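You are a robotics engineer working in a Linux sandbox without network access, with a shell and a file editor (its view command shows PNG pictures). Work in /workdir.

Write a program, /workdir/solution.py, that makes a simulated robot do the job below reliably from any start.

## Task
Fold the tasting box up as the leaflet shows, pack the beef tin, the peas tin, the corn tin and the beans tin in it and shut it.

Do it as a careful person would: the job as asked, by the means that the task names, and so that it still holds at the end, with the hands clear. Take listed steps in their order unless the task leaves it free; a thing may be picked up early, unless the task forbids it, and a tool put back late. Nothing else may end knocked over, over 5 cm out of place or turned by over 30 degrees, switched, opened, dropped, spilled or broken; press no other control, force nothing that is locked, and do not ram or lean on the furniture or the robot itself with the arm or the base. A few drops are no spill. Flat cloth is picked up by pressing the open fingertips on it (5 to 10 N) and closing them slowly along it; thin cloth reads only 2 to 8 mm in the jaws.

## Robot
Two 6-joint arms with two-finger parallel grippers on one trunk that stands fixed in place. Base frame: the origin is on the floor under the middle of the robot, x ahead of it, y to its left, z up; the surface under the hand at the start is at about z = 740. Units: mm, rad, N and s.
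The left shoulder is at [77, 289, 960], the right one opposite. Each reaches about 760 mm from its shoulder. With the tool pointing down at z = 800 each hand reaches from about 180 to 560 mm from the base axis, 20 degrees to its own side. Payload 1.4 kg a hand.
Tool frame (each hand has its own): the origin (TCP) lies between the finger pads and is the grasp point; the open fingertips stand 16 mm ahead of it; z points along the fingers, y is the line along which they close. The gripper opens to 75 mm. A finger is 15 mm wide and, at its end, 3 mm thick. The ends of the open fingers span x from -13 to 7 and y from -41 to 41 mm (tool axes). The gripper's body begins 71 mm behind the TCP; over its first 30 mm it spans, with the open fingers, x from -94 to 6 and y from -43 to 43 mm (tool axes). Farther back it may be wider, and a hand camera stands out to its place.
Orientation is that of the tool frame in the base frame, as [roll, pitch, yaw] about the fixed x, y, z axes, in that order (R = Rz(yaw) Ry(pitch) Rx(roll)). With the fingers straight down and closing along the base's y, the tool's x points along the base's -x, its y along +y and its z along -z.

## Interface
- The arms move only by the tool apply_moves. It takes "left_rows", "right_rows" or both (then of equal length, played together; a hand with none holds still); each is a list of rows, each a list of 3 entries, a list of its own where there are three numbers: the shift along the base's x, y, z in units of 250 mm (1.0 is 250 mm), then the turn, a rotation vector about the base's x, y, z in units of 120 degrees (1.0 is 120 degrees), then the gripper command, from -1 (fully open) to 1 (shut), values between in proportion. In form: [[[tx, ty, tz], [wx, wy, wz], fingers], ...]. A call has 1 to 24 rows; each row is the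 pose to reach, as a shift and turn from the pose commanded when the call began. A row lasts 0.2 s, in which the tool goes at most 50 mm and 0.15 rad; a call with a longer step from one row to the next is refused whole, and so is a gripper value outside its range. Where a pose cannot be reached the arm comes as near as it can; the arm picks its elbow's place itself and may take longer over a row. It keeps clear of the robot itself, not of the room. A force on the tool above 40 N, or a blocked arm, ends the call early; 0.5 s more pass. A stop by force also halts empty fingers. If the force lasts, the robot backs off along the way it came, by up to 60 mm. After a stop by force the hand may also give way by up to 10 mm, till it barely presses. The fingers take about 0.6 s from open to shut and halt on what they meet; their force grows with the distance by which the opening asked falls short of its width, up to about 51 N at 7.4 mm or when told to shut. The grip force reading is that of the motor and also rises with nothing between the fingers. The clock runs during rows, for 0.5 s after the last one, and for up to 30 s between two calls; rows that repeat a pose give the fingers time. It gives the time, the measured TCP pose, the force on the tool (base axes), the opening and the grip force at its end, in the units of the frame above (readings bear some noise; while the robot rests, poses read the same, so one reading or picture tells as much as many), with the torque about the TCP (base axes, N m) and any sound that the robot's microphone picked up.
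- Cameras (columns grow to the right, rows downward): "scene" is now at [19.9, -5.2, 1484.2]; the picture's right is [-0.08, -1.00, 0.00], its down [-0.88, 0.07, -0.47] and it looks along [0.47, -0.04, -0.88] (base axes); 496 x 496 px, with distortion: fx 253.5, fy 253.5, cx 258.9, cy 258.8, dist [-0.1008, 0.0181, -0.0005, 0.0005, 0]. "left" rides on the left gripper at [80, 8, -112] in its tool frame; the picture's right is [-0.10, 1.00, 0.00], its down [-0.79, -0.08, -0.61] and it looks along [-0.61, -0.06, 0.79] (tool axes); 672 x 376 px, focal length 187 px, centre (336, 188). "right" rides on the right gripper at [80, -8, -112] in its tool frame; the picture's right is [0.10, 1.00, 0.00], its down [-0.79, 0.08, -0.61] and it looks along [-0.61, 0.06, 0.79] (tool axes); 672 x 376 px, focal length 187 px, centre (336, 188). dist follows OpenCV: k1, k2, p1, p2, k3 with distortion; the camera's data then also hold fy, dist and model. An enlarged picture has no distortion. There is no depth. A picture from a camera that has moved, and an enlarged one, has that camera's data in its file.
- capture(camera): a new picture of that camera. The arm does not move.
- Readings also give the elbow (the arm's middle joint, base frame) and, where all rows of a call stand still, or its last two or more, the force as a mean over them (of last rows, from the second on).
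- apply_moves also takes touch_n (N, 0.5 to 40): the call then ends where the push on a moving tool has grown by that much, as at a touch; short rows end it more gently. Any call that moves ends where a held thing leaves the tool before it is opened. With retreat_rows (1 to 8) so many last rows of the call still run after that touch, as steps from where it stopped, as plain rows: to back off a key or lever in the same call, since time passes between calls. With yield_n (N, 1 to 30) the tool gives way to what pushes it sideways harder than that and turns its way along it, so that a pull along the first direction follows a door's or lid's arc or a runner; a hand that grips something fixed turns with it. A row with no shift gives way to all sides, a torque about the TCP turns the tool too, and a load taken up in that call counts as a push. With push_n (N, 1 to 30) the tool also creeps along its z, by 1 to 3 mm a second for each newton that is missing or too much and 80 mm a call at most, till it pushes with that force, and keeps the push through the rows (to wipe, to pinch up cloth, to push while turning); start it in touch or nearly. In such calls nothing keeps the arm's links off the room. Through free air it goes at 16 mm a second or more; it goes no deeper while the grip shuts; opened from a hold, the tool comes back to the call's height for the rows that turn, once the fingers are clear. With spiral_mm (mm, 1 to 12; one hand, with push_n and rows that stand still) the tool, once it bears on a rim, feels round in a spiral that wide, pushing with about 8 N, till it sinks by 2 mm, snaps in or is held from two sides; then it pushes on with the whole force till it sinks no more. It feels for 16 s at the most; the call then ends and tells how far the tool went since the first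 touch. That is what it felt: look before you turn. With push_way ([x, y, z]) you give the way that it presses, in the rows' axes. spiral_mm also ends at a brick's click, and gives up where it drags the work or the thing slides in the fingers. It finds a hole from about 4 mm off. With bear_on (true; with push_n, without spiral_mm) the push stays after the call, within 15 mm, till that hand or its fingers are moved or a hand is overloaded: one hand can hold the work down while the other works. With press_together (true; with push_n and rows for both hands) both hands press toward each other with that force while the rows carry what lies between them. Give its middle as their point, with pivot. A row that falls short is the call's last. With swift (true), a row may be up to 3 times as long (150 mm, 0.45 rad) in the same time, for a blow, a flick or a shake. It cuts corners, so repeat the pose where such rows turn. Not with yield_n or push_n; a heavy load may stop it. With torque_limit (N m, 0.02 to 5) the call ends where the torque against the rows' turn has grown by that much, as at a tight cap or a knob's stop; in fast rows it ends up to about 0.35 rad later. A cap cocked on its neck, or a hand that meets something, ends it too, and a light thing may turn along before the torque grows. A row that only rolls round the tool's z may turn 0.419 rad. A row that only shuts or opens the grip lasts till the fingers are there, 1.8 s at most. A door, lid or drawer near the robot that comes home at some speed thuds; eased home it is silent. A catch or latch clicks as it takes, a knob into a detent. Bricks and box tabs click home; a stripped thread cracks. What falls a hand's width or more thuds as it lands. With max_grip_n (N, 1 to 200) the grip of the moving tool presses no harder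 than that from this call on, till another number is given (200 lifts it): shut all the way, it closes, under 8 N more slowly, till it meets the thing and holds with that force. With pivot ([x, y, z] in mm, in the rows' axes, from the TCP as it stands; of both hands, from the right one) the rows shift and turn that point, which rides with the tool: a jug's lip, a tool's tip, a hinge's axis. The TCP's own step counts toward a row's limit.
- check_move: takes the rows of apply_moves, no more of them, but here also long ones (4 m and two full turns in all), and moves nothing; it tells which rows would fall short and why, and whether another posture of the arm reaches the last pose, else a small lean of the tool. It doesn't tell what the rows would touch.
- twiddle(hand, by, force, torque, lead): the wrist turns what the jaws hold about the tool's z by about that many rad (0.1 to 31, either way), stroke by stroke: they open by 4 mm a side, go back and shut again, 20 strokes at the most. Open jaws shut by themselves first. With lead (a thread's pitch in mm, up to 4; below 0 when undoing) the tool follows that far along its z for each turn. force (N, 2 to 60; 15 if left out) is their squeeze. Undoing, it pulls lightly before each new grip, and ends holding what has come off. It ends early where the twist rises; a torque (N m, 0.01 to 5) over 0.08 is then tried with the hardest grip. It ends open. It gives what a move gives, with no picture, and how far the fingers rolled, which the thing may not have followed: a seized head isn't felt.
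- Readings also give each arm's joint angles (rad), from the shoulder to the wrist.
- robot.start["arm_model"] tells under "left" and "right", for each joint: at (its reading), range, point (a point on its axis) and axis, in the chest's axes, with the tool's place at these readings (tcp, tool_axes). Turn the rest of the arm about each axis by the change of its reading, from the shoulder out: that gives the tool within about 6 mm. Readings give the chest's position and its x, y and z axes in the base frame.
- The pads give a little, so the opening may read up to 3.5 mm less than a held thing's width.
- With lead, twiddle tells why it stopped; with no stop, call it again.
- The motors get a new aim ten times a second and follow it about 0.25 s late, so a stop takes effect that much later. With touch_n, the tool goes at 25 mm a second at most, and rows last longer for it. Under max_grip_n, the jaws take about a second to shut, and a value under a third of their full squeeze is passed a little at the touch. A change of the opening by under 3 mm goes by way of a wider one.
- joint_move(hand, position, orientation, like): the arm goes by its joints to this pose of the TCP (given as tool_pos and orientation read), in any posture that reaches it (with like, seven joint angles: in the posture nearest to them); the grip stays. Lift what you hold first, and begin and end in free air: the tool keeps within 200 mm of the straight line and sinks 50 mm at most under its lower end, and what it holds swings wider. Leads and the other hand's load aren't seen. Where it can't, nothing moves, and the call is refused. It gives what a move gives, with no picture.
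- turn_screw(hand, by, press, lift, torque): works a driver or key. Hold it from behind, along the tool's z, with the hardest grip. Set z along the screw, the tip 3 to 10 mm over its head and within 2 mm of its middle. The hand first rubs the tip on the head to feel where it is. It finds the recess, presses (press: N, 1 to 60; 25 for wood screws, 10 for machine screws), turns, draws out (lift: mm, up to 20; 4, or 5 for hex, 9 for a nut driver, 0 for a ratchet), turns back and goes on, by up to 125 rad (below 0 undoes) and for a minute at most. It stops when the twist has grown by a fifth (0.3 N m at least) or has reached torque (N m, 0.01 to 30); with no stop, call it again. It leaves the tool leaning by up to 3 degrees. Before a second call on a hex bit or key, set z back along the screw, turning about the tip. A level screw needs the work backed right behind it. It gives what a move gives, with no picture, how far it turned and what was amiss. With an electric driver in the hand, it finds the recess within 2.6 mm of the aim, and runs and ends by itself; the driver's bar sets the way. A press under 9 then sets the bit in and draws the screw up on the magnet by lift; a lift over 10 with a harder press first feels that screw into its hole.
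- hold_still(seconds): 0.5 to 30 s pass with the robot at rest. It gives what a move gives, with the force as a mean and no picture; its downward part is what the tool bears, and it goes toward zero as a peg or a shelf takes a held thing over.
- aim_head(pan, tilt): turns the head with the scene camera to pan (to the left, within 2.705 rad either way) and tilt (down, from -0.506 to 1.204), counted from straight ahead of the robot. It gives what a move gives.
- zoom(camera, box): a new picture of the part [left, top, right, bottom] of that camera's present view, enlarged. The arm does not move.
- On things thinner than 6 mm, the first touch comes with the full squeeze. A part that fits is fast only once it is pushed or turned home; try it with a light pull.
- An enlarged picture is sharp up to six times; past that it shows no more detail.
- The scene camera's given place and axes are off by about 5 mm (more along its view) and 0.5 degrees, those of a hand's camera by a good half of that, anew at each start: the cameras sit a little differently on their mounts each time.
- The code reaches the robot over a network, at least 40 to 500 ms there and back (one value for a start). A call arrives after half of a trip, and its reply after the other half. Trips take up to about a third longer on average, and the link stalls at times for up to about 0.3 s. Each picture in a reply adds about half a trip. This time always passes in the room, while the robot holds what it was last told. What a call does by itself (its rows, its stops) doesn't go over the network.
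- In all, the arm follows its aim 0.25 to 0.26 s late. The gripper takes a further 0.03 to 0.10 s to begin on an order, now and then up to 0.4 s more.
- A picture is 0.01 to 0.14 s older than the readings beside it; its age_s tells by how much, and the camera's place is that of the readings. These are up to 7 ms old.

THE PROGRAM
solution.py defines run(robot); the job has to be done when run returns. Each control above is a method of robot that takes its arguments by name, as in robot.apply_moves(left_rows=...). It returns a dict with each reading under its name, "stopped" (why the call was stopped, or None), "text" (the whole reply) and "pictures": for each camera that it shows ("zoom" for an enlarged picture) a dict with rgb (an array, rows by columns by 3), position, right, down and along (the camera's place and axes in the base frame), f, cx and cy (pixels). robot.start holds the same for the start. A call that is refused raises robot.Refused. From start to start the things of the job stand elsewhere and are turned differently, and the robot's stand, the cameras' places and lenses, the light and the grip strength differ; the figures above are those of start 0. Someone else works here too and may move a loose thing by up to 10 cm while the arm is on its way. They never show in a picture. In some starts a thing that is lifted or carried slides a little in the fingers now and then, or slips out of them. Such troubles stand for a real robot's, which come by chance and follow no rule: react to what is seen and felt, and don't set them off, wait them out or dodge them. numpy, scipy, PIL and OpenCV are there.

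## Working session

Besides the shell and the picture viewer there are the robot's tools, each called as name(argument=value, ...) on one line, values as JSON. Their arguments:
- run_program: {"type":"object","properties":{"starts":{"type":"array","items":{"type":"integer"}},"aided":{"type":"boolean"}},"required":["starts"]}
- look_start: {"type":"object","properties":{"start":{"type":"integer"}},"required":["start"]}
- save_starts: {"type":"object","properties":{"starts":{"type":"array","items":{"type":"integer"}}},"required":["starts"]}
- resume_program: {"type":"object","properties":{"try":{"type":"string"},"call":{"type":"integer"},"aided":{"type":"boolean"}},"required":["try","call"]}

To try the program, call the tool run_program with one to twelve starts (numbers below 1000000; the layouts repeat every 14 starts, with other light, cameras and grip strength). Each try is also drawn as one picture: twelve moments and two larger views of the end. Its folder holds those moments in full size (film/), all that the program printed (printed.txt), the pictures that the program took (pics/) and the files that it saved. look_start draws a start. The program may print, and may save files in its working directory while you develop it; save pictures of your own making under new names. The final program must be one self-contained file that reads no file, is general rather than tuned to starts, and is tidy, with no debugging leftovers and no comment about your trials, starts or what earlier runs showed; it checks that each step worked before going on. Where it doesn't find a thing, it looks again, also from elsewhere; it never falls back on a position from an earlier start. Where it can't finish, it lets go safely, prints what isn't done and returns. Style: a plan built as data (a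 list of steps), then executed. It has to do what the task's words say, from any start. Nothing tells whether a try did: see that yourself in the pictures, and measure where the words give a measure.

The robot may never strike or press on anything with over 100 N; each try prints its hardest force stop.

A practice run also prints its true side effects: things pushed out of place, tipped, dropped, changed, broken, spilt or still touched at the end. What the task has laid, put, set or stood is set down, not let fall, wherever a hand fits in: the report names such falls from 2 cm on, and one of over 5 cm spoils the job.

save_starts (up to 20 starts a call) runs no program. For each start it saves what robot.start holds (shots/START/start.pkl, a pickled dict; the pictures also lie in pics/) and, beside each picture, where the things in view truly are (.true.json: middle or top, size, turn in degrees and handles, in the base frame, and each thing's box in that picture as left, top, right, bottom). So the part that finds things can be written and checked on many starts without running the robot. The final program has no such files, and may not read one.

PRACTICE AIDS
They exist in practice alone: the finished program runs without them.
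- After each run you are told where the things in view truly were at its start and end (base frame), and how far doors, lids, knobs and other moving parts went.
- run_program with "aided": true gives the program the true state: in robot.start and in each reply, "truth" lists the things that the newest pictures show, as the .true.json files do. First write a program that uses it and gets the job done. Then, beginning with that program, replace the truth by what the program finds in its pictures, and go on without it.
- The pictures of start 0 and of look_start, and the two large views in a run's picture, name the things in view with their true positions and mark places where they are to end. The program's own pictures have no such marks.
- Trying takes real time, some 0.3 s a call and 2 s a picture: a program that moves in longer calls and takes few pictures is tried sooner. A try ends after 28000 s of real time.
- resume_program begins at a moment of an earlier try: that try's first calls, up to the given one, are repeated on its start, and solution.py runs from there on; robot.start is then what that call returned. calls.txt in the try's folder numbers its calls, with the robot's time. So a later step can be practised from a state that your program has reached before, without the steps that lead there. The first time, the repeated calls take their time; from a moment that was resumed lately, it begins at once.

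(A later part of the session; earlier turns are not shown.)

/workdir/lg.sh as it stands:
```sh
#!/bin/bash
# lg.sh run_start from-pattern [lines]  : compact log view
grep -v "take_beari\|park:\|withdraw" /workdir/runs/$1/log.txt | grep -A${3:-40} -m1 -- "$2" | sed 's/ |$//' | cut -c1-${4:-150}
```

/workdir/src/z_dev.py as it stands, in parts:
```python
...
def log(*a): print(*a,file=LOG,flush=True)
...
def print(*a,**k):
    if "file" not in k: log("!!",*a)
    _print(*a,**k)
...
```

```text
truly, at the start (base frame, mm): tasting box middle [362.0, 69.0, 741.0], turned -96.0 degrees; beef tin middle [397.0, 423.0, 750.0], turned -14.0 degrees; tasting box inside top [364.0, 69.0, 743.0], turned -96.0 degrees; peas tin middle [481.0, 334.0, 750.0], turned -24.0 degrees; corn tin middle [393.0, -199.0, 750.0], turned 69.0 degrees; beans tin middle [522.0, -176.0, 750.0], turned -7.0 degrees; tasting box right side middle [351.0, -41.0, 741.0], turned to 0.0 degrees (shut 90.0, open 0.0); tasting box right front ear middle [252.0, -30.0, 741.0], turned to -0.0 degrees (shut 90.0, open 0.0); tasting box left side middle [374.0, 178.0, 741.0], turned to 0.0 degrees (shut 90.0, open 0.0); tasting box left front ear middle [274.0, 188.0, 741.0], turned to -0.0 degrees (shut 90.0, open 0.0); tasting box right back ear middle [448.0, -50.0, 741.0], turned to 0.0 degrees (shut 90.0, open 0.0); tasting box left back ear middle [470.0, 168.0, 741.0], turned to 0.0 degrees (shut 90.0, open 0.0); tasting box front wall middle [265.0, 79.0, 741.0], turned to -0.0 degrees (shut 90.0, open 0.0); tasting box wall top middle [238.0, 81.0, 741.0], turned to -0.0 degrees (shut 90.0, open 0.0); tasting box inner wall middle [212.0, 84.0, 741.0], turned to -0.0 degrees (shut 90.0, open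 0.0); tasting box back wall middle [460.0, 59.0, 741.0], turned to -0.0 degrees (shut 90.0, open 0.0)
truly, at the end (base frame, mm): tasting box middle [348.0, -6.0, 741.0], turned -89.0 degrees; beef tin middle [387.0, 29.0, 753.0], turned -90.0 degrees; tasting box inside top [350.0, -6.0, 743.0], turned -89.0 degrees; peas tin middle [323.0, 32.0, 753.0], turned -90.0 degrees; cup bracket middle [559.0, -555.0, 744.0], turned -90.0 degrees; catch beaker middle [616.0, -440.0, 779.0], turned -90.0 degrees; tasting box right side middle [350.0, -93.0, 765.0], turned to 89.7 degrees (shut 90.0, open 0.0); tasting box right lid wing middle [354.0, -88.0, 769.0], turned to 92.3 degrees (shut 90.0, open 0.0); tasting box left side middle [347.0, 80.0, 765.0], turned to 89.9 degrees (shut 90.0, open 0.0); tasting box left lid wing middle [352.0, 72.0, 769.0], turned to 100.6 degrees (shut 90.0, open 0.0); tasting box right front ear middle [278.0, -65.0, 765.0], turned to 89.6 degrees (shut 90.0, open 0.0); tasting box left front ear middle [277.0, 50.0, 765.0], turned to 89.6 degrees (shut 90.0, open 0.0); tasting box right back ear middle [420.0, -65.0, 765.0], turned to 89.4 degrees (shut 90.0, open 0.0); tasting box left back ear middle [419.0, 55.0, 765.0], turned to 89.4 degrees (shut 90.0, open 0.0)
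truly, parts that move: tasting box right side turns from 90 (shut) to 0 (open) degrees: 0 at the start, 0 to 147.3 on the way, 89.7 at the end; tasting box right front ear turns from 90 (shut) to 0 (open) degrees: -0 at the start, -29.8 to 134.9 on the way, 89.6 at the end; tasting box left side turns from 90 (shut) to 0 (open) degrees: 0 at the start, 0 to 150.4 on the way, 89.9 at the end; tasting box left front ear turns from 90 (shut) to 0 (open) degrees: -0 at the start, -42.5 to 135.3 on the way, 89.6 at the end; tasting box right back ear turns from 90 (shut) to 0 (open) degrees: 0 at the start, -29.7 to 172 on the way, 89.4 at the end; tasting box left back ear turns from 90 (shut) to 0 (open) degrees: 0 at the start, -42.4 to 172 on the way, 89.4 at the end; tasting box front wall turns from 90 (shut) to 0 (open) degrees: -0 at the start, -0.1 to 90.6 on the way, 89.4 at the end; tasting box wall top turns from 90 (shut) to 0 (open) degrees: -0 at the start, -0 to 96.3 on the way, 89.6 at the end
fold the tuck flap: the finger has missed the lid's end
The box is folded, packed and shut.

start 61: the program ran to its end; ended at 1308 s after 1283 calls; force stops 0; side effects: none; picture: runs/081_start61/film.png
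truly, at the start (base frame, mm): tasting box middle [408.0, -23.0, 741.0], turned -102.0 degrees; beef tin middle [224.0, 186.0, 750.0], turned -104.0 degrees; tasting box inside top [410.0, -23.0, 743.0], turned -102.0 degrees; peas tin middle [476.0, 233.0, 750.0], turned 138.0 degrees; corn tin middle [229.0, -258.0, 750.0], turned -36.0 degrees; beans tin middle [447.0, -228.0, 750.0], turned 74.0 degrees; tasting box right side middle [385.0, -131.0, 741.0], turned to 0.0 degrees (shut 90.0, open 0.0); tasting box right front ear middle [287.0, -110.0, 741.0], turned to -0.0 degrees (shut 90.0, open 0.0); tasting box left front ear middle [333.0, 106.0, 741.0], turned to -0.0 degrees (shut 90.0, open 0.0); tasting box right back ear middle [480.0, -151.0, 741.0], turned to 0.0 degrees (shut 90.0, open 0.0); tasting box left side middle [431.0, 85.0, 741.0], turned to 0.0 degrees (shut 90.0, open 0.0); tasting box wall top middle [286.0, 3.0, 741.0], turned to -0.0 degrees (shut 90.0, open 0.0); tasting box inner wall middle [260.0, 9.0, 741.0], turned to 0.0 degrees (shut 90.0, open 0.0); tasting box front wall middle [312.0, -2.0, 741.0], turned to -0.0 degrees (shut 90.0, open 0.0); tasting box back wall middle [504.0, -43.0, 741.0], turned to -0.0 degrees (shut 90.0, open 0.0); tasting box right lid wing middle [576.0, -161.0, 741.0], turned to 0.0 degrees (shut 90.0, open 0.0)
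truly, at the end (base frame, mm): tasting box middle [354.0, -5.0, 741.0], turned -90.0 degrees; beef tin middle [392.0, 31.0, 753.0], turned -90.0 degrees; peas tin middle [328.0, 30.0, 753.0], turned 90.0 degrees; catch beaker middle [566.0, -540.0, 779.0], turned -90.0 degrees; cup bracket middle [509.0, -655.0, 744.0], turned -90.0 degrees; tasting box right side middle [354.0, -92.0, 765.0], turned to 89.3 degrees (shut 90.0, open 0.0); tasting box right lid wing middle [358.0, -87.0, 770.0], turned to 91.4 degrees (shut 90.0, open 0.0); tasting box left side middle [353.0, 82.0, 765.0], turned to 89.3 degrees (shut 90.0, open 0.0); tasting box left lid wing middle [357.0, 75.0, 770.0], turned to 95.5 degrees (shut 90.0, open 0.0); tasting box right front ear middle [283.0, -63.0, 765.0], turned to 89.6 degrees (shut 90.0, open 0.0); tasting box left front ear middle [282.0, 52.0, 765.0], turned to 89.6 degrees (shut 90.0, open 0.0); tasting box right back ear middle [425.0, -65.0, 765.0], turned to 89.4 degrees (shut 90.0, open 0.0); tasting box left back ear middle [424.0, 56.0, 765.0], turned to 89.4 degrees (shut 90.0, open 0.0)
truly, parts that move: tasting box right side turns from 90 (shut) to 0 (open) degrees: 0 at the start, 0 to 150.4 on the way, 89.3 at the end; tasting box right front ear turns from 90 (shut) to 0 (open) degrees: -0 at the start, -42 to 134.5 on the way, 89.6 at the end; tasting box left front ear turns from 90 (shut) to 0 (open) degrees: -0 at the start, -40.8 to 131.8 on the way, 89.6 at the end; tasting box right back ear turns from 90 (shut) to 0 (open) degrees: 0 at the start, -42 to 172 on the way, 89.4 at the end; tasting box left side turns from 90 (shut) to 0 (open) degrees: 0 at the start, 0 to 150.1 on the way, 89.3 at the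 end; tasting box wall top turns from 90 (shut) to 0 (open) degrees: -0 at the start, -0 to 95.7 on the way, 89.1 at the end; tasting box inner wall turns from 90 (shut) to 0 (open) degrees: 0 at the start, 0 to 102.2 on the way, 90 at the end; tasting box front wall turns from 90 (shut) to 0 (open) degrees: -0 at the start, -0 to 90.7 on the way, 89.4 at the end
The box is folded, packed and shut.

start 63: the program ran to its end; ended at 1287 s after 1296 calls; force stops 0; side effects: none; picture: runs/081_start63/film.png
truly, at the start (base frame, mm): tasting box middle [300.0, 17.0, 741.0], turned -74.0 degrees; beef tin middle [255.0, 240.0, 750.0], turned -165.0 degrees; tasting box inside top [302.0, 17.0, 743.0], turned -74.0 degrees; peas tin middle [360.0, 355.0, 750.0], turned 27.0 degrees; corn tin middle [300.0, -200.0, 750.0], turned -30.0 degrees; beans tin middle [518.0, -156.0, 750.0], turned 48.0 degrees; tasting box right side middle [330.0, -89.0, 741.0], turned to 0.0 degrees (shut 90.0, open 0.0); tasting box right front ear middle [234.0, -116.0, 741.0], turned to -0.0 degrees (shut 90.0, open 0.0); tasting box right back ear middle [424.0, -63.0, 741.0], turned to 0.0 degrees (shut 90.0, open 0.0); tasting box front wall middle [206.0, -10.0, 741.0], turned to -0.0 degrees (shut 90.0, open 0.0); tasting box wall top middle [180.0, -17.0, 741.0], turned to -0.0 degrees (shut 90.0, open 0.0); tasting box inner wall middle [155.0, -24.0, 741.0], turned to -0.0 degrees (shut 90.0, open 0.0); tasting box back wall middle [394.0, 43.0, 741.0], turned to -0.0 degrees (shut 90.0, open 0.0); tasting box left side middle [270.0, 123.0, 741.0], turned to 0.0 degrees (shut 90.0, open 0.0); tasting box left back ear middle [364.0, 149.0,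 741.0], turned to 0.0 degrees (shut 90.0, open 0.0); tasting box right lid wing middle [513.0, -27.0, 741.0], turned to 0.0 degrees (shut 90.0, open 0.0)
truly, at the end (base frame, mm): tasting box middle [345.0, 8.0, 741.0], turned -94.0 degrees; beef tin middle [385.0, 42.0, 753.0], turned 86.0 degrees; tasting box inside top [347.0, 8.0, 743.0], turned -94.0 degrees; peas tin middle [322.0, 52.0, 753.0], turned -94.0 degrees; beans tin middle [321.0, -27.0, 753.0], turned 85.0 degrees; cup bracket middle [509.0, -605.0, 744.0], turned -90.0 degrees; catch beaker middle [566.0, -490.0, 779.0], turned -90.0 degrees; tasting box right side middle [339.0, -79.0, 765.0], turned to 89.4 degrees (shut 90.0, open 0.0); tasting box right lid wing middle [344.0, -74.0, 769.0], turned to 91.5 degrees (shut 90.0, open 0.0); tasting box left side middle [351.0, 94.0, 765.0], turned to 89.4 degrees (shut 90.0, open 0.0); tasting box left lid wing middle [355.0, 87.0, 769.0], turned to 96.9 degrees (shut 90.0, open 0.0); tasting box left front ear middle [279.0, 70.0, 765.0], turned to 89.6 degrees (shut 90.0, open 0.0); tasting box right front ear middle [270.0, -44.0, 765.0], turned to 89.6 degrees (shut 90.0, open 0.0); tasting box right back ear middle [412.0, -57.0, 765.0], turned to 89.5 degrees (shut 90.0, open 0.0); stand leg middle [681.0, -470.0, 813.0], turned 90.0 degrees; tasting box left back ear middle [420.0, 63.0, 765.0], turned to 89.5 degrees (shut 90.0, open 0.0)
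truly, parts that move: tasting box right side turns from 90 (shut) to 0 (open) degrees: 0 at the start, 0 to 147 on the way, 89.4 at the end; tasting box right front ear turns from 90 (shut) to 0 (open) degrees: -0 at the start, -28.1 to 131.9 on the way, 89.6 at the end; tasting box right back ear turns from 90 (shut) to 0 (open) degrees: 0 at the start, -28 to 172 on the way, 89.5 at the end; tasting box front wall turns from 90 (shut) to 0 (open) degrees: -0 at the start, -0 to 90.6 on the way, 89.4 at the end; tasting box wall top turns from 90 (shut) to 0 (open) degrees: -0 at the start, -0 to 95.2 on the way, 88.3 at the end; tasting box inner wall turns from 90 (shut) to 0 (open) degrees: -0 at the start, -0 to 109.6 on the way, 90.8 at the end; tasting box back wall turns from 90 (shut) to 0 (open) degrees: -0 at the start, -1.5 to 88.2 on the way, 87.4 at the end; tasting box left side turns from 90 (shut) to 0 (open) degrees: 0 at the start, -0.1 to 147.9 on the way, 89.4 at the end
The box is folded, packed and shut.

start 64: the program ran to its end; ended at 1590 s after 1312 calls; force stops 0; side effects: none; picture: runs/081_start64/film.png
truly, at the start (base frame, mm): tasting box middle [424.0, 60.0, 741.0], turned -120.0 degrees; beef tin middle [556.0, 295.0, 750.0], turned -176.0 degrees; tasting box inside top [425.0, 59.0, 743.0], turned -120.0 degrees; peas tin middle [413.0, 386.0, 750.0], turned -164.0 degrees; corn tin middle [317.0, -182.0, 750.0], turned 77.0 degrees; beans tin middle [485.0, -217.0, 750.0], turned 159.0 degrees; tasting box left front ear middle [392.0, 205.0, 741.0], turned to -0.0 degrees (shut 90.0, open 0.0); tasting box wall top middle [316.0, 121.0, 741.0], turned to -0.0 degrees (shut 90.0, open 0.0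); tasting box right side middle [369.0, -36.0, 741.0], turned to 0.0 degrees (shut 90.0, open 0.0); tasting box front wall middle [339.0, 108.0, 741.0], turned to -0.0 degrees (shut 90.0, open 0.0); tasting box inner wall middle [293.0, 135.0, 741.0], turned to 0.0 degrees (shut 90.0, open 0.0); tasting box right front ear middle [283.0, 14.0, 741.0], turned to -0.0 degrees (shut 90.0, open 0.0); tasting box right back ear middle [454.0, -84.0, 741.0], turned to 0.0 degrees (shut 90.0, open 0.0); tasting box left side middle [479.0, 155.0, 741.0], turned to 0.0 degrees (shut 90.0, open 0.0); tasting box back wall middle [509.0, 11.0, 741.0], turned to -0.0 degrees (shut 90.0, open 0.0); tasting box right lid wing middle [542.0, -123.0, 741.0], turned to 0.0 degrees (shut 90.0, open 0.0)
truly, at the end (base frame, mm): tasting box middle [350.0, -14.0, 741.0], turned -91.0 degrees; beef tin middle [393.0, 19.0, 753.0], turned 89.0 degrees; tasting box inside top [352.0, -14.0, 743.0], turned -91.0 degrees; peas tin middle [328.0, 22.0, 753.0], turned 89.0 degrees; beans tin middle [326.0, -52.0, 753.0], turned -92.0 degrees; tasting box right side middle [348.0, -101.0, 765.0], turned to 89.3 degrees (shut 90.0, open 0.0); tasting box right lid wing middle [353.0, -96.0, 769.0], turned to 91.3 degrees (shut 90.0, open 0.0); tasting box left side middle [352.0, 72.0, 765.0], turned to 90.5 degrees (shut 90.0, open 0.0); tasting box right front ear middle [278.0, -70.0, 765.0], turned to 89.6 degrees (shut 90.0, open 0.0); tasting box left lid wing middle [356.0, 65.0, 770.0], turned to 99.5 degrees (shut 90.0, open 0.0); tasting box left front ear middle [281.0, 45.0, 765.0], turned to 89.6 degrees (shut 90.0, open 0.0); cup bracket middle [609.0, -605.0, 744.0], turned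 -90.0 degrees; tasting box right back ear middle [420.0, -76.0, 765.0], turned to 89.5 degrees (shut 90.0, open 0.0); catch beaker middle [666.0, -490.0, 779.0], turned -90.0 degrees
truly, parts that move: tasting box left front ear turns from 90 (shut) to 0 (open) degrees: -0 at the start, -50.8 to 134.6 on the way, 89.6 at the end; tasting box wall top turns from 90 (shut) to 0 (open) degrees: -0 at the start, -0.1 to 95 on the way, 88 at the end; tasting box right side turns from 90 (shut) to 0 (open) degrees: 0 at the start, 0 to 148.2 on the way, 89.3 at the end; tasting box front wall turns from 90 (shut) to 0 (open) degrees: -0 at the start, -0 to 90.6 on the way, 89.4 at the end; tasting box inner wall turns from 90 (shut) to 0 (open) degrees: 0 at the start, 0 to 111 on the way, 91.1 at the end; tasting box right front ear turns from 90 (shut) to 0 (open) degrees: -0 at the start, -33.5 to 135.6 on the way, 89.6 at the end; tasting box right back ear turns from 90 (shut) to 0 (open) degrees: 0 at the start, -33.4 to 172 on the way, 89.5 at the end; tasting box left side turns from 90 (shut) to 0 (open) degrees: 0 at the start, 0 to 152.6 on the way, 90.5 at the end
The box is folded, packed and shut.

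start 65: the program ran to its end; ended at 1307 s after 1283 calls; force stops 0; side effects: none; picture: runs/081_start65/film.png
truly, at the start (base frame, mm): tasting box middle [453.0, 103.0, 741.0], turned -79.0 degrees; beef tin middle [384.0, 313.0, 750.0], turned 84.0 degrees; tasting box inside top [455.0, 104.0, 743.0], turned -79.0 degrees; peas tin middle [579.0, 364.0, 750.0], turned 95.0 degrees; corn tin middle [381.0, -211.0, 750.0], turned 140.0 degrees; beans tin middle [677.0, -216.0, 750.0], turned -61.0 degrees; tasting box left front ear middle [335.0, 193.0, 741.0], turned to -0.0 degrees (shut 90.0, open 0.0); tasting box left side middle [433.0, 212.0, 741.0], turned to 0.0 degrees (shut 90.0, open 0.0); tasting box front wall middle [357.0, 85.0, 741.0], turned to -0.0 degrees (shut 90.0, open 0.0); tasting box wall top middle [331.0, 80.0, 741.0], turned to -0.0 degrees (shut 90.0, open 0.0); tasting box inner wall middle [305.0, 76.0, 741.0], turned to -0.0 degrees (shut 90.0, open 0.0); tasting box right front ear middle [375.0, -23.0, 741.0], turned to -0.0 degrees (shut 90.0, open 0.0); tasting box left back ear middle [528.0, 229.0, 741.0], turned to 0.0 degrees (shut 90.0, open 0.0); tasting box back wall middle [549.0, 121.0, 741.0], turned to -0.0 degrees (shut 90.0, open 0.0); tasting box right side middle [473.0, -5.0, 741.0], turned to 0.0 degrees (shut 90.0, open 0.0); tasting box right back ear middle [569.0, 13.0, 741.0], turned to 0.0 degrees (shut 90.0, open 0.0)
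truly, at the end (base frame, mm): tasting box middle [383.0, -6.0, 741.0], turned -91.0 degrees; beef tin middle [424.0, 29.0, 753.0], turned -92.0 degrees; tasting box inside top [385.0, -6.0, 743.0], turned -91.0 degrees; peas tin middle [359.0, 31.0, 753.0], turned -92.0 degrees; tasting box right side middle [381.0, -92.0, 765.0], turned to 89.3 degrees (shut 90.0, open 0.0); tasting box right lid wing middle [385.0, -88.0, 770.0], turned to 89.8 degrees (shut 90.0, open 0.0); tasting box left side middle [385.0, 81.0, 765.0], turned to 89.2 degrees (shut 90.0, open 0.0); tasting box left lid wing middle [389.0, 75.0, 770.0], turned to 95.9 degrees (shut 90.0, open 0.0); tasting box right front ear middle [311.0, -61.0, 765.0], turned to 89.6 degrees (shut 90.0, open 0.0); tasting box left front ear middle [314.0, 54.0, 765.0], turned to 89.6 degrees (shut 90.0, open 0.0)
truly, parts that move: tasting box left front ear turns from 90 (shut) to 0 (open) degrees: -0 at the start, -39.5 to 130.1 on the way, 89.6 at the end; tasting box left side turns from 90 (shut) to 0 (open) degrees: 0 at the start, 0 to 149.7 on the way, 89.2 at the end; tasting box front wall turns from 90 (shut) to 0 (open) degrees: -0 at the start, -0.1 to 90.7 on the way, 89.4 at the end; tasting box wall top turns from 90 (shut) to 0 (open) degrees: -0 at the start, -0 to 98.6 on the way, 89.3 at the end; tasting box inner wall turns from 90 (shut) to 0 (open) degrees: -0 at the start, -0 to 109 on the way, 89.8 at the end; tasting box right front ear turns from 90 (shut) to 0 (open) degrees: -0 at the start, -24.9 to 129.7 on the way, 89.6 at the end; tasting box left back ear turns from 90 (shut) to 0 (open) degrees: 0 at the start, -39.5 to 172 on the way, 89.3 at the end; tasting box back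 wall turns from 90 (shut) to 0 (open) degrees: -0 at the start, -0.3 to 90.5 on the way, 87.3 at the end
The box is folded, packed and shut.

start 66: the program ran to its end; ended at 1284 s after 1275 calls; force stops 0; side effects: none; picture: runs/081_start66/film.png
truly, at the start (base frame, mm): tasting box middle [403.0, 40.0, 741.0], turned -86.0 degrees; beef tin middle [214.0, 257.0, 750.0], turned 88.0 degrees; tasting box inside top [405.0, 40.0, 743.0], turned -86.0 degrees; peas tin middle [488.0, 292.0, 750.0], turned 14.0 degrees; corn tin middle [229.0, -272.0, 750.0], turned -59.0 degrees; beans tin middle [345.0, -193.0, 750.0], turned -159.0 degrees; tasting box right front ear middle [311.0, -77.0, 741.0], turned to -0.0 degrees (shut 90.0, open 0.0); tasting box left front ear middle [296.0, 143.0, 741.0], turned to -0.0 degrees (shut 90.0, open 0.0); tasting box inner wall middle [252.0, 30.0, 741.0], turned to 0.0 degrees (shut 90.0, open 0.0); tasting box wall top middle [279.0, 31.0, 741.0], turned to -0.0 degrees (shut 90.0, open 0.0); tasting box left side middle [396.0, 150.0, 741.0], turned to 0.0 degrees (shut 90.0, open 0.0); tasting box front wall middle [306.0, 33.0, 741.0], turned to -0.0 degrees (shut 90.0, open 0.0); tasting box right side middle [410.0, -70.0, 741.0], turned to 0.0 degrees (shut 90.0, open 0.0); tasting box left back ear middle [493.0, 156.0, 741.0], turned to 0.0 degrees (shut 90.0, open 0.0); tasting box back wall middle [501.0, 46.0, 741.0], turned to -0.0 degrees (shut 90.0, open 0.0); tasting box right back ear middle [507.0, -63.0, 741.0], turned to 0.0 degrees (shut 90.0, open 0.0)
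truly, at the end (base frame, mm): tasting box middle [358.0, -5.0, 741.0], turned -89.0 degrees; beef tin middle [396.0, 33.0, 753.0], turned 90.0 degrees; peas tin middle [331.0, 33.0, 753.0], turned -89.0 degrees; cup bracket middle [509.0, -605.0, 744.0], turned -90.0 degrees; catch beaker middle [566.0, -490.0, 779.0], turned -90.0 degrees; tasting box right side middle [360.0, -92.0, 765.0], turned to 89.2 degrees (shut 90.0, open 0.0); tasting box right lid wing middle [364.0, -86.0, 770.0], turned to 91.1 degrees (shut 90.0, open 0.0); tasting box left side middle [356.0, 82.0, 765.0], turned to 89.2 degrees (shut 90.0, open 0.0); tasting box right front ear middle [288.0, -64.0, 765.0], turned to 89.6 degrees (shut 90.0, open 0.0); tasting box left lid wing middle [361.0, 75.0, 770.0], turned to 96.3 degrees (shut 90.0, open 0.0); tasting box left front ear middle [286.0, 51.0, 765.0], turned to 89.6 degrees (shut 90.0, open 0.0); tasting box right back ear middle [430.0, -64.0, 765.0], turned to 89.4 degrees (shut 90.0, open 0.0); stand leg middle [681.0, -470.0, 813.0], turned 90.0 degrees
truly, parts that move: tasting box right front ear turns from 90 (shut) to 0 (open) degrees: -0 at the start, -37 to 132.7 on the way, 89.6 at the end; tasting box left front ear turns from 90 (shut) to 0 (open) degrees: -0 at the start, -35.5 to 133.8 on the way, 89.6 at the end; tasting box inner wall turns from 90 (shut) to 0 (open) degrees: 0 at the start, 0 to 108.3 on the way, 89.7 at the end; tasting box wall top turns from 90 (shut) to 0 (open) degrees: -0 at the start, -0 to 98.8 on the way, 89.4 at the end; tasting box left side turns from 90 (shut) to 0 (open) degrees: 0 at the start, 0 to 148.9 on the way, 89.2 at the end; tasting box front wall turns from 90 (shut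) to 0 (open) degrees: -0 at the start, -0 to 90.7 on the way, 89.4 at the end; tasting box right side turns from 90 (shut) to 0 (open) degrees: 0 at the start, 0 to 149.4 on the way, 89.2 at the end; tasting box left back ear turns from 90 (shut) to 0 (open) degrees: 0 at the start, -35.5 to 172 on the way, 89.3 at the end
The box is folded, packed and shut.

start 67: the program ran to its end; ended at 1519 s after 1244 calls; force stops 0; side effects: none; picture: runs/081_start67/film.png
truly, at the start (base frame, mm): tasting box middle [395.0, 39.0, 741.0], turned -82.0 degrees; beef tin middle [345.0, 294.0, 750.0], turned 150.0 degrees; tasting box inside top [397.0, 39.0, 743.0], turned -82.0 degrees; peas tin middle [326.0, 390.0, 750.0], turned -31.0 degrees; corn tin middle [265.0, -170.0, 750.0], turned -110.0 degrees; beans tin middle [465.0, -142.0, 750.0], turned 1.0 degrees; tasting box left side middle [380.0, 148.0, 741.0], turned to 0.0 degrees (shut 90.0, open 0.0); tasting box left front ear middle [281.0, 134.0, 741.0], turned to -0.0 degrees (shut 90.0, open 0.0); tasting box left back ear middle [477.0, 161.0, 741.0], turned to 0.0 degrees (shut 90.0, open 0.0); tasting box front wall middle [298.0, 26.0, 741.0], turned to -0.0 degrees (shut 90.0, open 0.0); tasting box wall top middle [272.0, 22.0, 741.0], turned to -0.0 degrees (shut 90.0, open 0.0); tasting box inner wall middle [245.0, 18.0, 741.0], turned to 0.0 degrees (shut 90.0, open 0.0); tasting box back wall middle [492.0, 52.0, 741.0], turned to -0.0 degrees (shut 90.0, open 0.0); tasting box left lid wing middle [573.0, 163.0, 741.0], turned to 0.0 degrees (shut 90.0, open 0.0); tasting box lid middle [584.0, 64.0, 741.0], turned to 0.0 degrees (shut 90.0, open 0.0); tasting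 box right side middle [410.0, -71.0, 741.0], turned to 0.0 degrees (shut 90.0, open 0.0)
truly, at the end (base frame, mm): tasting box middle [357.0, -1.0, 741.0], turned -92.0 degrees; beef tin middle [398.0, 31.0, 753.0], turned 87.0 degrees; tasting box inside top [358.0, -1.0, 743.0], turned -92.0 degrees; peas tin middle [333.0, 38.0, 753.0], turned -92.0 degrees; cup bracket middle [559.0, -555.0, 744.0], turned -90.0 degrees; tasting box right side middle [354.0, -88.0, 765.0], turned to 89.4 degrees (shut 90.0, open 0.0); catch beaker middle [616.0, -440.0, 779.0], turned -90.0 degrees; tasting box right lid wing middle [359.0, -83.0, 769.0], turned to 90.9 degrees (shut 90.0, open 0.0); tasting box left side middle [359.0, 86.0, 765.0], turned to 89.4 degrees (shut 90.0, open 0.0); tasting box left lid wing middle [363.0, 77.0, 770.0], turned to 101.2 degrees (shut 90.0, open 0.0); tasting box right front ear middle [284.0, -56.0, 765.0], turned to 89.6 degrees (shut 90.0, open 0.0); tasting box left front ear middle [288.0, 59.0, 765.0], turned to 89.6 degrees (shut 90.0, open 0.0); tasting box right back ear middle [426.0, -64.0, 765.0], turned to 89.6 degrees (shut 90.0, open 0.0)
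truly, parts that move: tasting box left side turns from 90 (shut) to 0 (open) degrees: 0 at the start, -0.1 to 150 on the way, 89.4 at the end; tasting box left front ear turns from 90 (shut) to 0 (open) degrees: -0 at the start, -41 to 133.3 on the way, 89.6 at the end; tasting box left back ear turns from 90 (shut) to 0 (open) degrees: 0 at the start, -41 to 172 on the way, 89.3 at the end; tasting box front wall turns from 90 (shut) to 0 (open) degrees: -0 at the start, -0.1 to 90.7 on the way, 89.4 at the end; tasting box wall top turns from 90 (shut) to 0 (open) degrees: -0 at the start, -0 to 98.8 on the way, 90.7 at the end; tasting box inner wall turns from 90 (shut) to 0 (open) degrees: 0 at the start, 0 to 104.3 on the way, 88.4 at the end; tasting box back wall turns from 90 (shut) to 0 (open) degrees: -0 at the start, -0.3 to 90.5 on the way, 87.4 at the end; tasting box left lid wing turns from 90 (shut) to 0 (open) degrees: 0 at the start, 0 to 172 on the way, 101.2 at the end
The box is folded, packed and shut.

start 68: the program ran to its end; ended at 1536 s after 1328 calls; force stops 0; side effects: none; picture: runs/081_start68/film.png
truly, at the start (base frame, mm): tasting box middle [359.0, -40.0, 741.0], turned -122.0 degrees; beef tin middle [302.0, 225.0, 750.0], turned 123.0 degrees; tasting box inside top [361.0, -41.0, 743.0], turned -122.0 degrees; peas tin middle [208.0, 166.0, 750.0], turned -20.0 degrees; corn tin middle [252.0, -241.0, 750.0], turned -32.0 degrees; beans tin middle [357.0, -262.0, 750.0], turned 116.0 degrees; tasting box left front ear middle [332.0, 106.0, 741.0], turned to -0.0 degrees (shut 90.0, open 0.0); tasting box right back ear middle [384.0, -185.0, 741.0], turned to 0.0 degrees (shut 90.0, open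 0.0); tasting box right lid wing middle [472.0, -227.0, 741.0], turned to 0.0 degrees (shut 90.0, open 0.0); tasting box wall top middle [253.0, 25.0, 741.0], turned to -0.0 degrees (shut 90.0, open 0.0); tasting box front wall middle [276.0, 11.0, 741.0], turned to -0.0 degrees (shut 90.0, open 0.0); tasting box left side middle [417.0, 53.0, 741.0], turned to 0.0 degrees (shut 90.0, open 0.0); tasting box inner wall middle [231.0, 39.0, 741.0], turned to 0.0 degrees (shut 90.0, open 0.0); tasting box right side middle [302.0, -134.0, 741.0], turned to 0.0 degrees (shut 90.0, open 0.0); tasting box back wall middle [443.0, -92.0, 741.0], turned to -0.0 degrees (shut 90.0, open 0.0); tasting box lid middle [521.0, -140.0, 741.0], turned to 0.0 degrees (shut 90.0, open 0.0)
truly, at the end (base frame, mm): tasting box middle [343.0, -8.0, 741.0], turned -90.0 degrees; beef tin middle [380.0, 27.0, 753.0], turned 89.0 degrees; tasting box inside top [345.0, -8.0, 743.0], turned -90.0 degrees; peas tin middle [317.0, 29.0, 753.0], turned -91.0 degrees; catch beaker middle [566.0, -540.0, 779.0], turned -90.0 degrees; cup bracket middle [509.0, -655.0, 744.0], turned -90.0 degrees; tasting box right side middle [343.0, -94.0, 765.0], turned to 89.6 degrees (shut 90.0, open 0.0); tasting box right lid wing middle [348.0, -89.0, 768.0], turned to 91.4 degrees (shut 90.0, open 0.0); tasting box left side middle [343.0, 79.0, 765.0], turned to 89.6 degrees (shut 90.0, open 0.0); tasting box left lid wing middle [348.0, 72.0, 768.0], turned to 97.0 degrees (shut 90.0, open 0.0); tasting box right front ear middle [272.0, -65.0, 765.0], turned to 89.6 degrees (shut 90.0, open 0.0); tasting box left front ear middle [272.0, 50.0, 765.0], turned to 89.6 degrees (shut 90.0, open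 0.0); tasting box right back ear middle [414.0, -68.0, 765.0], turned to 89.5 degrees (shut 90.0, open 0.0); tasting box left back ear middle [414.0, 53.0, 765.0], turned to 89.6 degrees (shut 90.0, open 0.0)
truly, parts that move: tasting box left front ear turns from 90 (shut) to 0 (open) degrees: -0 at the start, -27.9 to 131.8 on the way, 89.6 at the end; tasting box right back ear turns from 90 (shut) to 0 (open) degrees: 0 at the start, -51.1 to 172 on the way, 89.5 at the end; tasting box right lid wing turns from 90 (shut) to 0 (open) degrees: 0 at the start, 0 to 172 on the way, 91.4 at the end; tasting box wall top turns from 90 (shut) to 0 (open) degrees: -0 at the start, -0 to 91.8 on the way, 88.7 at the end; tasting box front wall turns from 90 (shut) to 0 (open) degrees: -0 at the start, -0 to 90.6 on the way, 89.4 at the end; tasting box left side turns from 90 (shut) to 0 (open) degrees: 0 at the start, 0 to 146.9 on the way, 89.6 at the end; tasting box inner wall turns from 90 (shut) to 0 (open) degrees: 0 at the start, 0 to 107.8 on the way, 90.5 at the end; tasting box right side turns from 90 (shut) to 0 (open) degrees: 0 at the start, 0 to 153.1 on the way, 89.6 at the end
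The box is folded, packed and shut.

start 69: the program ran to its end; ended at 1470 s after 1301 calls; force stops 0; side effects: none; picture: runs/081_start69/film.png
truly, at the start (base frame, mm): tasting box middle [389.0, 119.0, 741.0], turned -105.0 degrees; beef tin middle [508.0, 312.0, 750.0], turned 40.0 degrees; tasting box inside top [391.0, 119.0, 743.0], turned -105.0 degrees; peas tin middle [366.0, 428.0, 750.0], turned -174.0 degrees; corn tin middle [270.0, -156.0, 750.0], turned 98.0 degrees; beans tin middle [354.0, -122.0, 750.0], turned 0.0 degrees; tasting box left front ear middle [320.0, 251.0, 741.0], turned to -0.0 degrees (shut 90.0, open 0.0); tasting box right front ear middle [265.0, 38.0, 741.0], turned to -0.0 degrees (shut 90.0, open 0.0); tasting box inner wall middle [243.0, 157.0, 741.0], turned to 0.0 degrees (shut 90.0, open 0.0); tasting box wall top middle [269.0, 151.0, 741.0], turned to -0.0 degrees (shut 90.0, open 0.0); tasting box right side middle [361.0, 12.0, 741.0], turned to 0.0 degrees (shut 90.0, open 0.0); tasting box front wall middle [295.0, 144.0, 741.0], turned to -0.0 degrees (shut 90.0, open 0.0); tasting box left side middle [417.0, 226.0, 741.0], turned to 0.0 degrees (shut 90.0, open 0.0); tasting box right back ear middle [455.0, -12.0, 741.0], turned to 0.0 degrees (shut 90.0, open 0.0); tasting box left back ear middle [511.0, 201.0, 741.0], turned to 0.0 degrees (shut 90.0, open 0.0); tasting box back wall middle [484.0, 94.0, 741.0], turned to -0.0 degrees (shut 90.0, open 0.0)
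truly, at the end (base frame, mm): tasting box middle [341.0, -4.0, 741.0], turned -90.0 degrees; beef tin middle [382.0, 31.0, 753.0], turned -90.0 degrees; tasting box inside top [343.0, -4.0, 743.0], turned -90.0 degrees; peas tin middle [317.0, 32.0, 753.0], turned 90.0 degrees; cup bracket middle [559.0, -555.0, 744.0], turned -90.0 degrees; tasting box right side middle [342.0, -90.0, 765.0], turned to 89.3 degrees (shut 90.0, open 0.0); tasting box left side middle [341.0, 83.0, 765.0], turned to 89.8 degrees (shut 90.0, open 0.0); catch beaker middle [616.0, -440.0, 779.0], turned -90.0 degrees; tasting box right lid wing middle [346.0, -85.0, 770.0], turned to 91.3 degrees (shut 90.0, open 0.0); tasting box left lid wing middle [345.0, 75.0, 770.0], turned to 101.1 degrees (shut 90.0, open 0.0); tasting box right front ear middle [271.0, -61.0, 765.0], turned to 89.6 degrees (shut 90.0, open 0.0); tasting box left front ear middle [270.0, 53.0, 765.0], turned to 89.6 degrees (shut 90.0, open 0.0); tasting box right back ear middle [413.0, -64.0, 765.0], turned to 89.5 degrees (shut 90.0, open 0.0); tasting box left back ear middle [412.0, 57.0, 765.0], turned to 89.4 degrees (shut 90.0, open 0.0)
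truly, parts that move: tasting box left front ear turns from 90 (shut) to 0 (open) degrees: -0 at the start, -58 to 135 on the way, 89.6 at the end; tasting box right front ear turns from 90 (shut) to 0 (open) degrees: -0 at the start, -27.9 to 133.5 on the way, 89.6 at the end; tasting box inner wall turns from 90 (shut) to 0 (open) degrees: 0 at the start, 0 to 109.1 on the way, 91.5 at the end; tasting box wall top turns from 90 (shut) to 0 (open) degrees: -0 at the start, -0 to 92.7 on the way, 87.6 at the end; tasting box right side turns from 90 (shut) to 0 (open) degrees: 0 at the start, -0.1 to 146.7 on the way, 89.3 at the end; tasting box front wall turns from 90 (shut) to 0 (open) degrees: -0 at the start, -0 to 90.6 on the way, 89.4 at the end; tasting box left side turns from 90 (shut) to 0 (open) degrees: 0 at the start, 0 to 155.1 on the way, 89.8 at the end; tasting box right back ear turns from 90 (shut) to 0 (open) degrees: 0 at the start, -27.9 to 172 on the way, 89.5 at the end
The box is folded, packed and shut.
```

```bash
cd /workdir && mkdir -p keep081 && cp src/*.py keep081/ && for f in runs/081_start*/log.txt; do echo ${f:14:2} $(grep "^END" $f | grep -o "'\(BW\|LID\|TK\|IW\|FW\)': [0-9]*" | tr -d "' ") $(grep -c SHORT $f) $(grep "SEE" $f | tail -1 | grep -o "BW=.*TK=[0-9/]*"); done; ./lg.sh 081_start57 "=== fold in the left back ear" 45 150 | grep -v "hold_down\|free_hand"
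```

```text
56 IW:89 FW:89 BW:88 LID:94 TK:86 0 BW=90/88 LID=93/94 TK=68/86
57 FW:0 IW:0 BW:0 LID:0 TK:0 0
58 FW:89 IW:92 BW:87 LID:94 TK:86 0 BW=90/87 LID=90/94 TK=68/86
59 IW:90 FW:89 BW:88 LID:94 TK:86 0 BW=90/88 LID=90/94 TK=69/86
61 FW:89 IW:90 BW:87 LID:93 TK:86 0 BW=90/87 LID=90/93 TK=88/86
63 BW:87 LID:94 TK:86 FW:89 IW:91 0 BW=90/87 LID=90/94 TK=68/86
64 IW:91 FW:89 BW:87 LID:94 TK:86 0 BW=90/87 LID=90/94 TK=88/86
65 IW:90 FW:89 BW:87 LID:93 TK:87 0 BW=90/87 LID=90/93 TK=88/87
66 IW:90 FW:89 BW:87 LID:93 TK:87 0 BW=91/87 LID=89/93 TK=105/87
67 BW:87 FW:89 IW:88 LID:94 TK:86 0 BW=90/87 LID=90/94 TK=69/86
68 IW:90 BW:88 FW:89 LID:95 TK:85 0 BW=90/88 LID=90/95 TK=66/85
69 IW:92 FW:89 BW:87 LID:93 TK:86 0 BW=90/87 LID=90/93 TK=67/86
=== fold in the left back ear (call 534, 1153 s real, 705 s robot)
[541] SEE [420.2,-4.2,-2.4] d[-4.8,-8.2,-0.4] mis0.8  2s
[543] fold_back_:1204 l p[-159,100,87] e[-1,-2,2] F[-2,-6,0] o20 | box[425,5,-2]
[545] fold_back_:1205 l p[-130,98,17] e[-1,-5,7] F[-1,-8,6] o20
[547] fold_back_:1206 l p[-76,39,18] e[-3,-3,-2] F[2,7,-2] o30 | LS=88 LBE=4
[549] fold_back_:1208 l p[-88,33,18] e[-3,-3,-2] F[2,6,-2] o7
[551] fold_back_:1209 l p[-86,35,19] e[-1,-1,-1] F[1,0,0] o50
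[553] fold_back_:1210 l p[-83,42,86] e[2,6,-4] F[0,0,-1] o50
[564] SEE [420.2,-2.5,-2.2] d[-3.8,-8.5,-0.2] mis0.7 LS=88/87 LBE=4/4 5s
[571] SEE [420.2,-2.8,-2.4] d[-3.8,-8.8,-0.4] mis0.7  3s
[573] fold_back_:1204 l p[-159,103,87] e[-1,0,1] F[-1,-6,1] o20 | box[424,7,-2]
[575] fold_back_:1205 l p[-130,100,14] e[-1,-3,3] F[0,-1,1] o20
[577] fold_back_:1206 l p[-76,38,18] e[-2,-4,-2] F[2,5,-1] o30 | LBE=13
[579] fold_back_:1208 l p[-88,33,17] e[-3,-3,-3] F[3,7,-2] o6 | LS=90
[581] fold_back_:1209 l p[-87,34,17] e[-2,-2,-3] F[2,6,-2] o50 | LS=87
[583] fold_back_:1210 l p[-83,42,85] e[2,6,-5] F[0,1,-1] o50
[594] SEE [420.2,-0.8,-2.1] d[-3.8,-8.8,-0.1] mis0.7 LS=88/87 LBE=13/13 6s
[601] SEE [420.2,-0.8,-2.3] d[-3.8,-8.8,-0.3] mis0.7  3s
[603] fold_back_:1204 l p[-158,102,87] e[0,0,1] F[-1,-7,-1] o20 | box[424,9,-2]
[605] fold_back_:1205 l p[-130,100,14] e[-1,-3,3] F[-1,-6,1] o20
[607] fold_back_:1206 l p[-76,39,17] e[-2,-3,-3] F[2,7,-2] o30
[609] fold_back_:1208 l p[-88,34,17] e[-3,-2,-3] F[3,5,-2] o6 | LS=90
[611] fold_back_:1209 l p[-86,33,18] e[-1,-3,-2] F[-1,-1,-2] o50 | LS=87
[613] fold_back_:1210 l p[-85,39,86] e[0,3,-4] F[-1,-1,-2] o50
[624] SEE [420.0,1.0,-1.9] d[-4.0,-9.0,0.1] mis0.7 LS=88/87 LBE=13/14 5s
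!! Not done: fold in the left back ear; raise the front wall; roll the inner wall down into its slots; fold the lid's right wing; fold the lid's left 
spent {'apply_moves': 908, 'joint_move': 40, 'aim_head': 2, 'capture': 78, 'zoom': 51} cpu 94
END call 624, 1470 s real {'RFE': 71, 'RS': 82, 'RBE': 95, 'LFE': 70, 'LS': 87, 'FW': 0, 'WT': 0, 'IW': 0, 'LBE': 14, 'LW': 1, 'BW': 0, 'LID': 0, 'TK'
```

View /workdir/runs/081_start61/film.png

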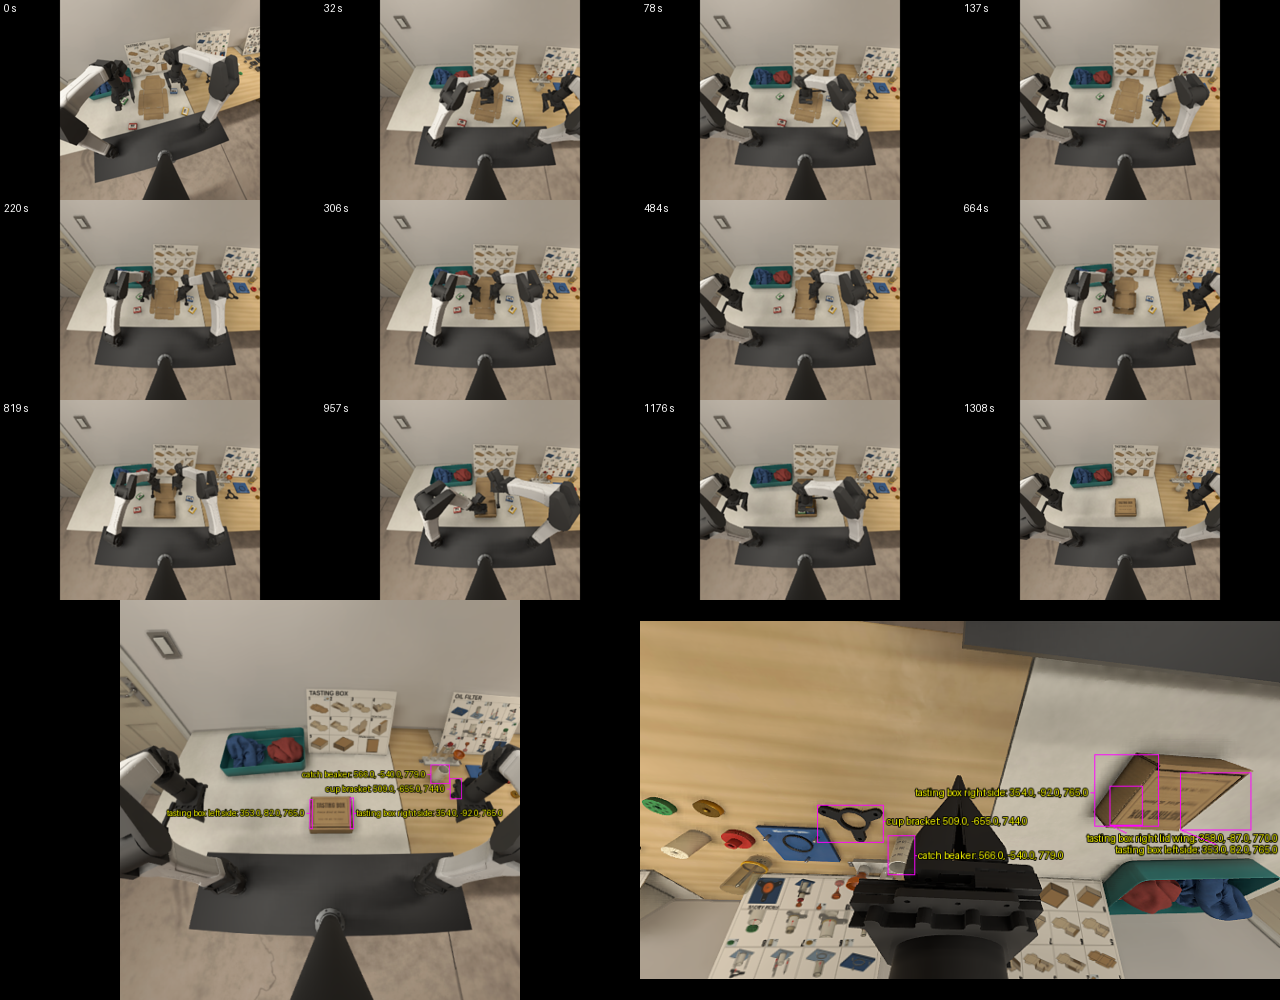

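```bash
cd /workdir && cat > s2.py <<'EOF'
import re,glob,sys,collections
res=collections.defaultdict(list)
for f in sorted(glob.glob('runs/077_start*/log.txt')+glob.glob('runs/081_start*/log.txt')):
    ang={}; step=''; pend=None
    for l in open(f):
        if l.startswith('==='): step=l[4:].split(' (')[0]
        if 'SEE' in l: new={k:int(t) for k,s,t in re.findall(r' ([A-Z]+)=(-?\d+)/(-?\d+)',l)}
        else: new={k:int(v) for k,v in re.findall(r' ([A-Z]+)=(-?\d+)',l)}
        h='L' if 'left' in step else 'R'
        if 'fold in' in step and re.search(r'fold_(back_|front):',l) and pend is None: pend=(ang.get(h+'S'),)
        ang.update(new)
        if pend and 'SEE' in l:
            e=h+('BE' if 'back' in step else 'FE'); res[e].append((pend[0],ang[e])); pend=None
for k,v in res.items(): print(k,' '.join('%d%s'%(s,'' if e>55 else '!') for s,e in sorted(v)))
EOF
python3 s2.py; ./lg.sh 081_start58 "=== fold up the right side" 40 140 | grep -B7 "^!!" | grep -v "SEE"; ./lg.sh 081_start59 "=== fold the tuck" 14 140 | grep -v hold_down
```

```text
RFE 78 80 80 80 80 80 81 82 82 83 83 83 84 84 84 84 84 85 86 86 86 87 87 88
RBE 74 75 75 75 75 76 76 77 77 78 78 78 78 78 79 79 79 79 80 80 80 81 82 82
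LFE 78 78 80 80 80 81 81 81 82 83 83 83 84 85 85 85 85 86 87 87 87 87 88 88
LBE 74 74 74 75 75 76! 76 76 77 77 78! 78 79 79 79 79 80! 80 81! 81 81 81 81 81 82 83 85 87! 87!
[168] TIN beans right [640,-129,119] d[-9.5,-2.0,0.0,1.0]
[170] slide:956 r p[217,113,36] e[-3,-2,4] F[0,-3,2] o0 | beans[707,-153,0]
[172] slide:956 r p[218,115,30] e[-3,-3,1] F[0,-8,1] o0
[174] slide:956 r p[220,119,32] e[-2,1,2] F[-1,-7,2] o0
[176] slide:957 r p[221,116,21] e[-1,-2,2] F[-1,-7,1] o0
[178] slide:958 r p[221,117,-2] e[-2,-2,-21] F[0,-9,9] o0
[180] slide:958 r p[221,117,-1] e[0,0,1] F[-1,-9,5] o0
!! fold up the right side: the finger has found nothing to press on
=== fold the tuck flap (call 932, 2016 s real, 1245 s robot)
=== raise the back wall (call 932, 2016 s real, 1245 s robot)
[939] SEE [345.5,-7.5,0.6] d[-7.5,2.5,-0.4] mis0.4 RW=99/92 3s
[941] fold_tuck:1392 r p[71,241,137] e[1,2,-1] F[1,-6,-1] o75 | BW=30 RW=92
[943] fold_tuck:1393 r p[25,244,87] e[0,-2,1] F[2,-7,0] o75
[945] fold_tuck:1394 r p[29,83,193] e[1,3,-2] F[1,-1,-2] o36 | BW=35
[947] fold_tuck:1397 r p[30,96,194] e[0,3,0] F[2,-5,-2] o24 | box[354,-11,1]
[949] fold_tuck:1397 r p[32,89,190] e[2,-1,-3] F[-3,5,1] o24
[951] fold_tuck:1397 r p[29,94,197] e[1,1,1] F[3,-5,-2] o24
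[953] fold_tuck:1398 r p[29,94,197] e[0,1,1] F[-1,1,1] o0
!! fold the tuck flap: the finger has missed the lid's end
[955] free_hand:1678 r p[34,96,220] e[-2,4,0] F[1,-4,-1] o0
```

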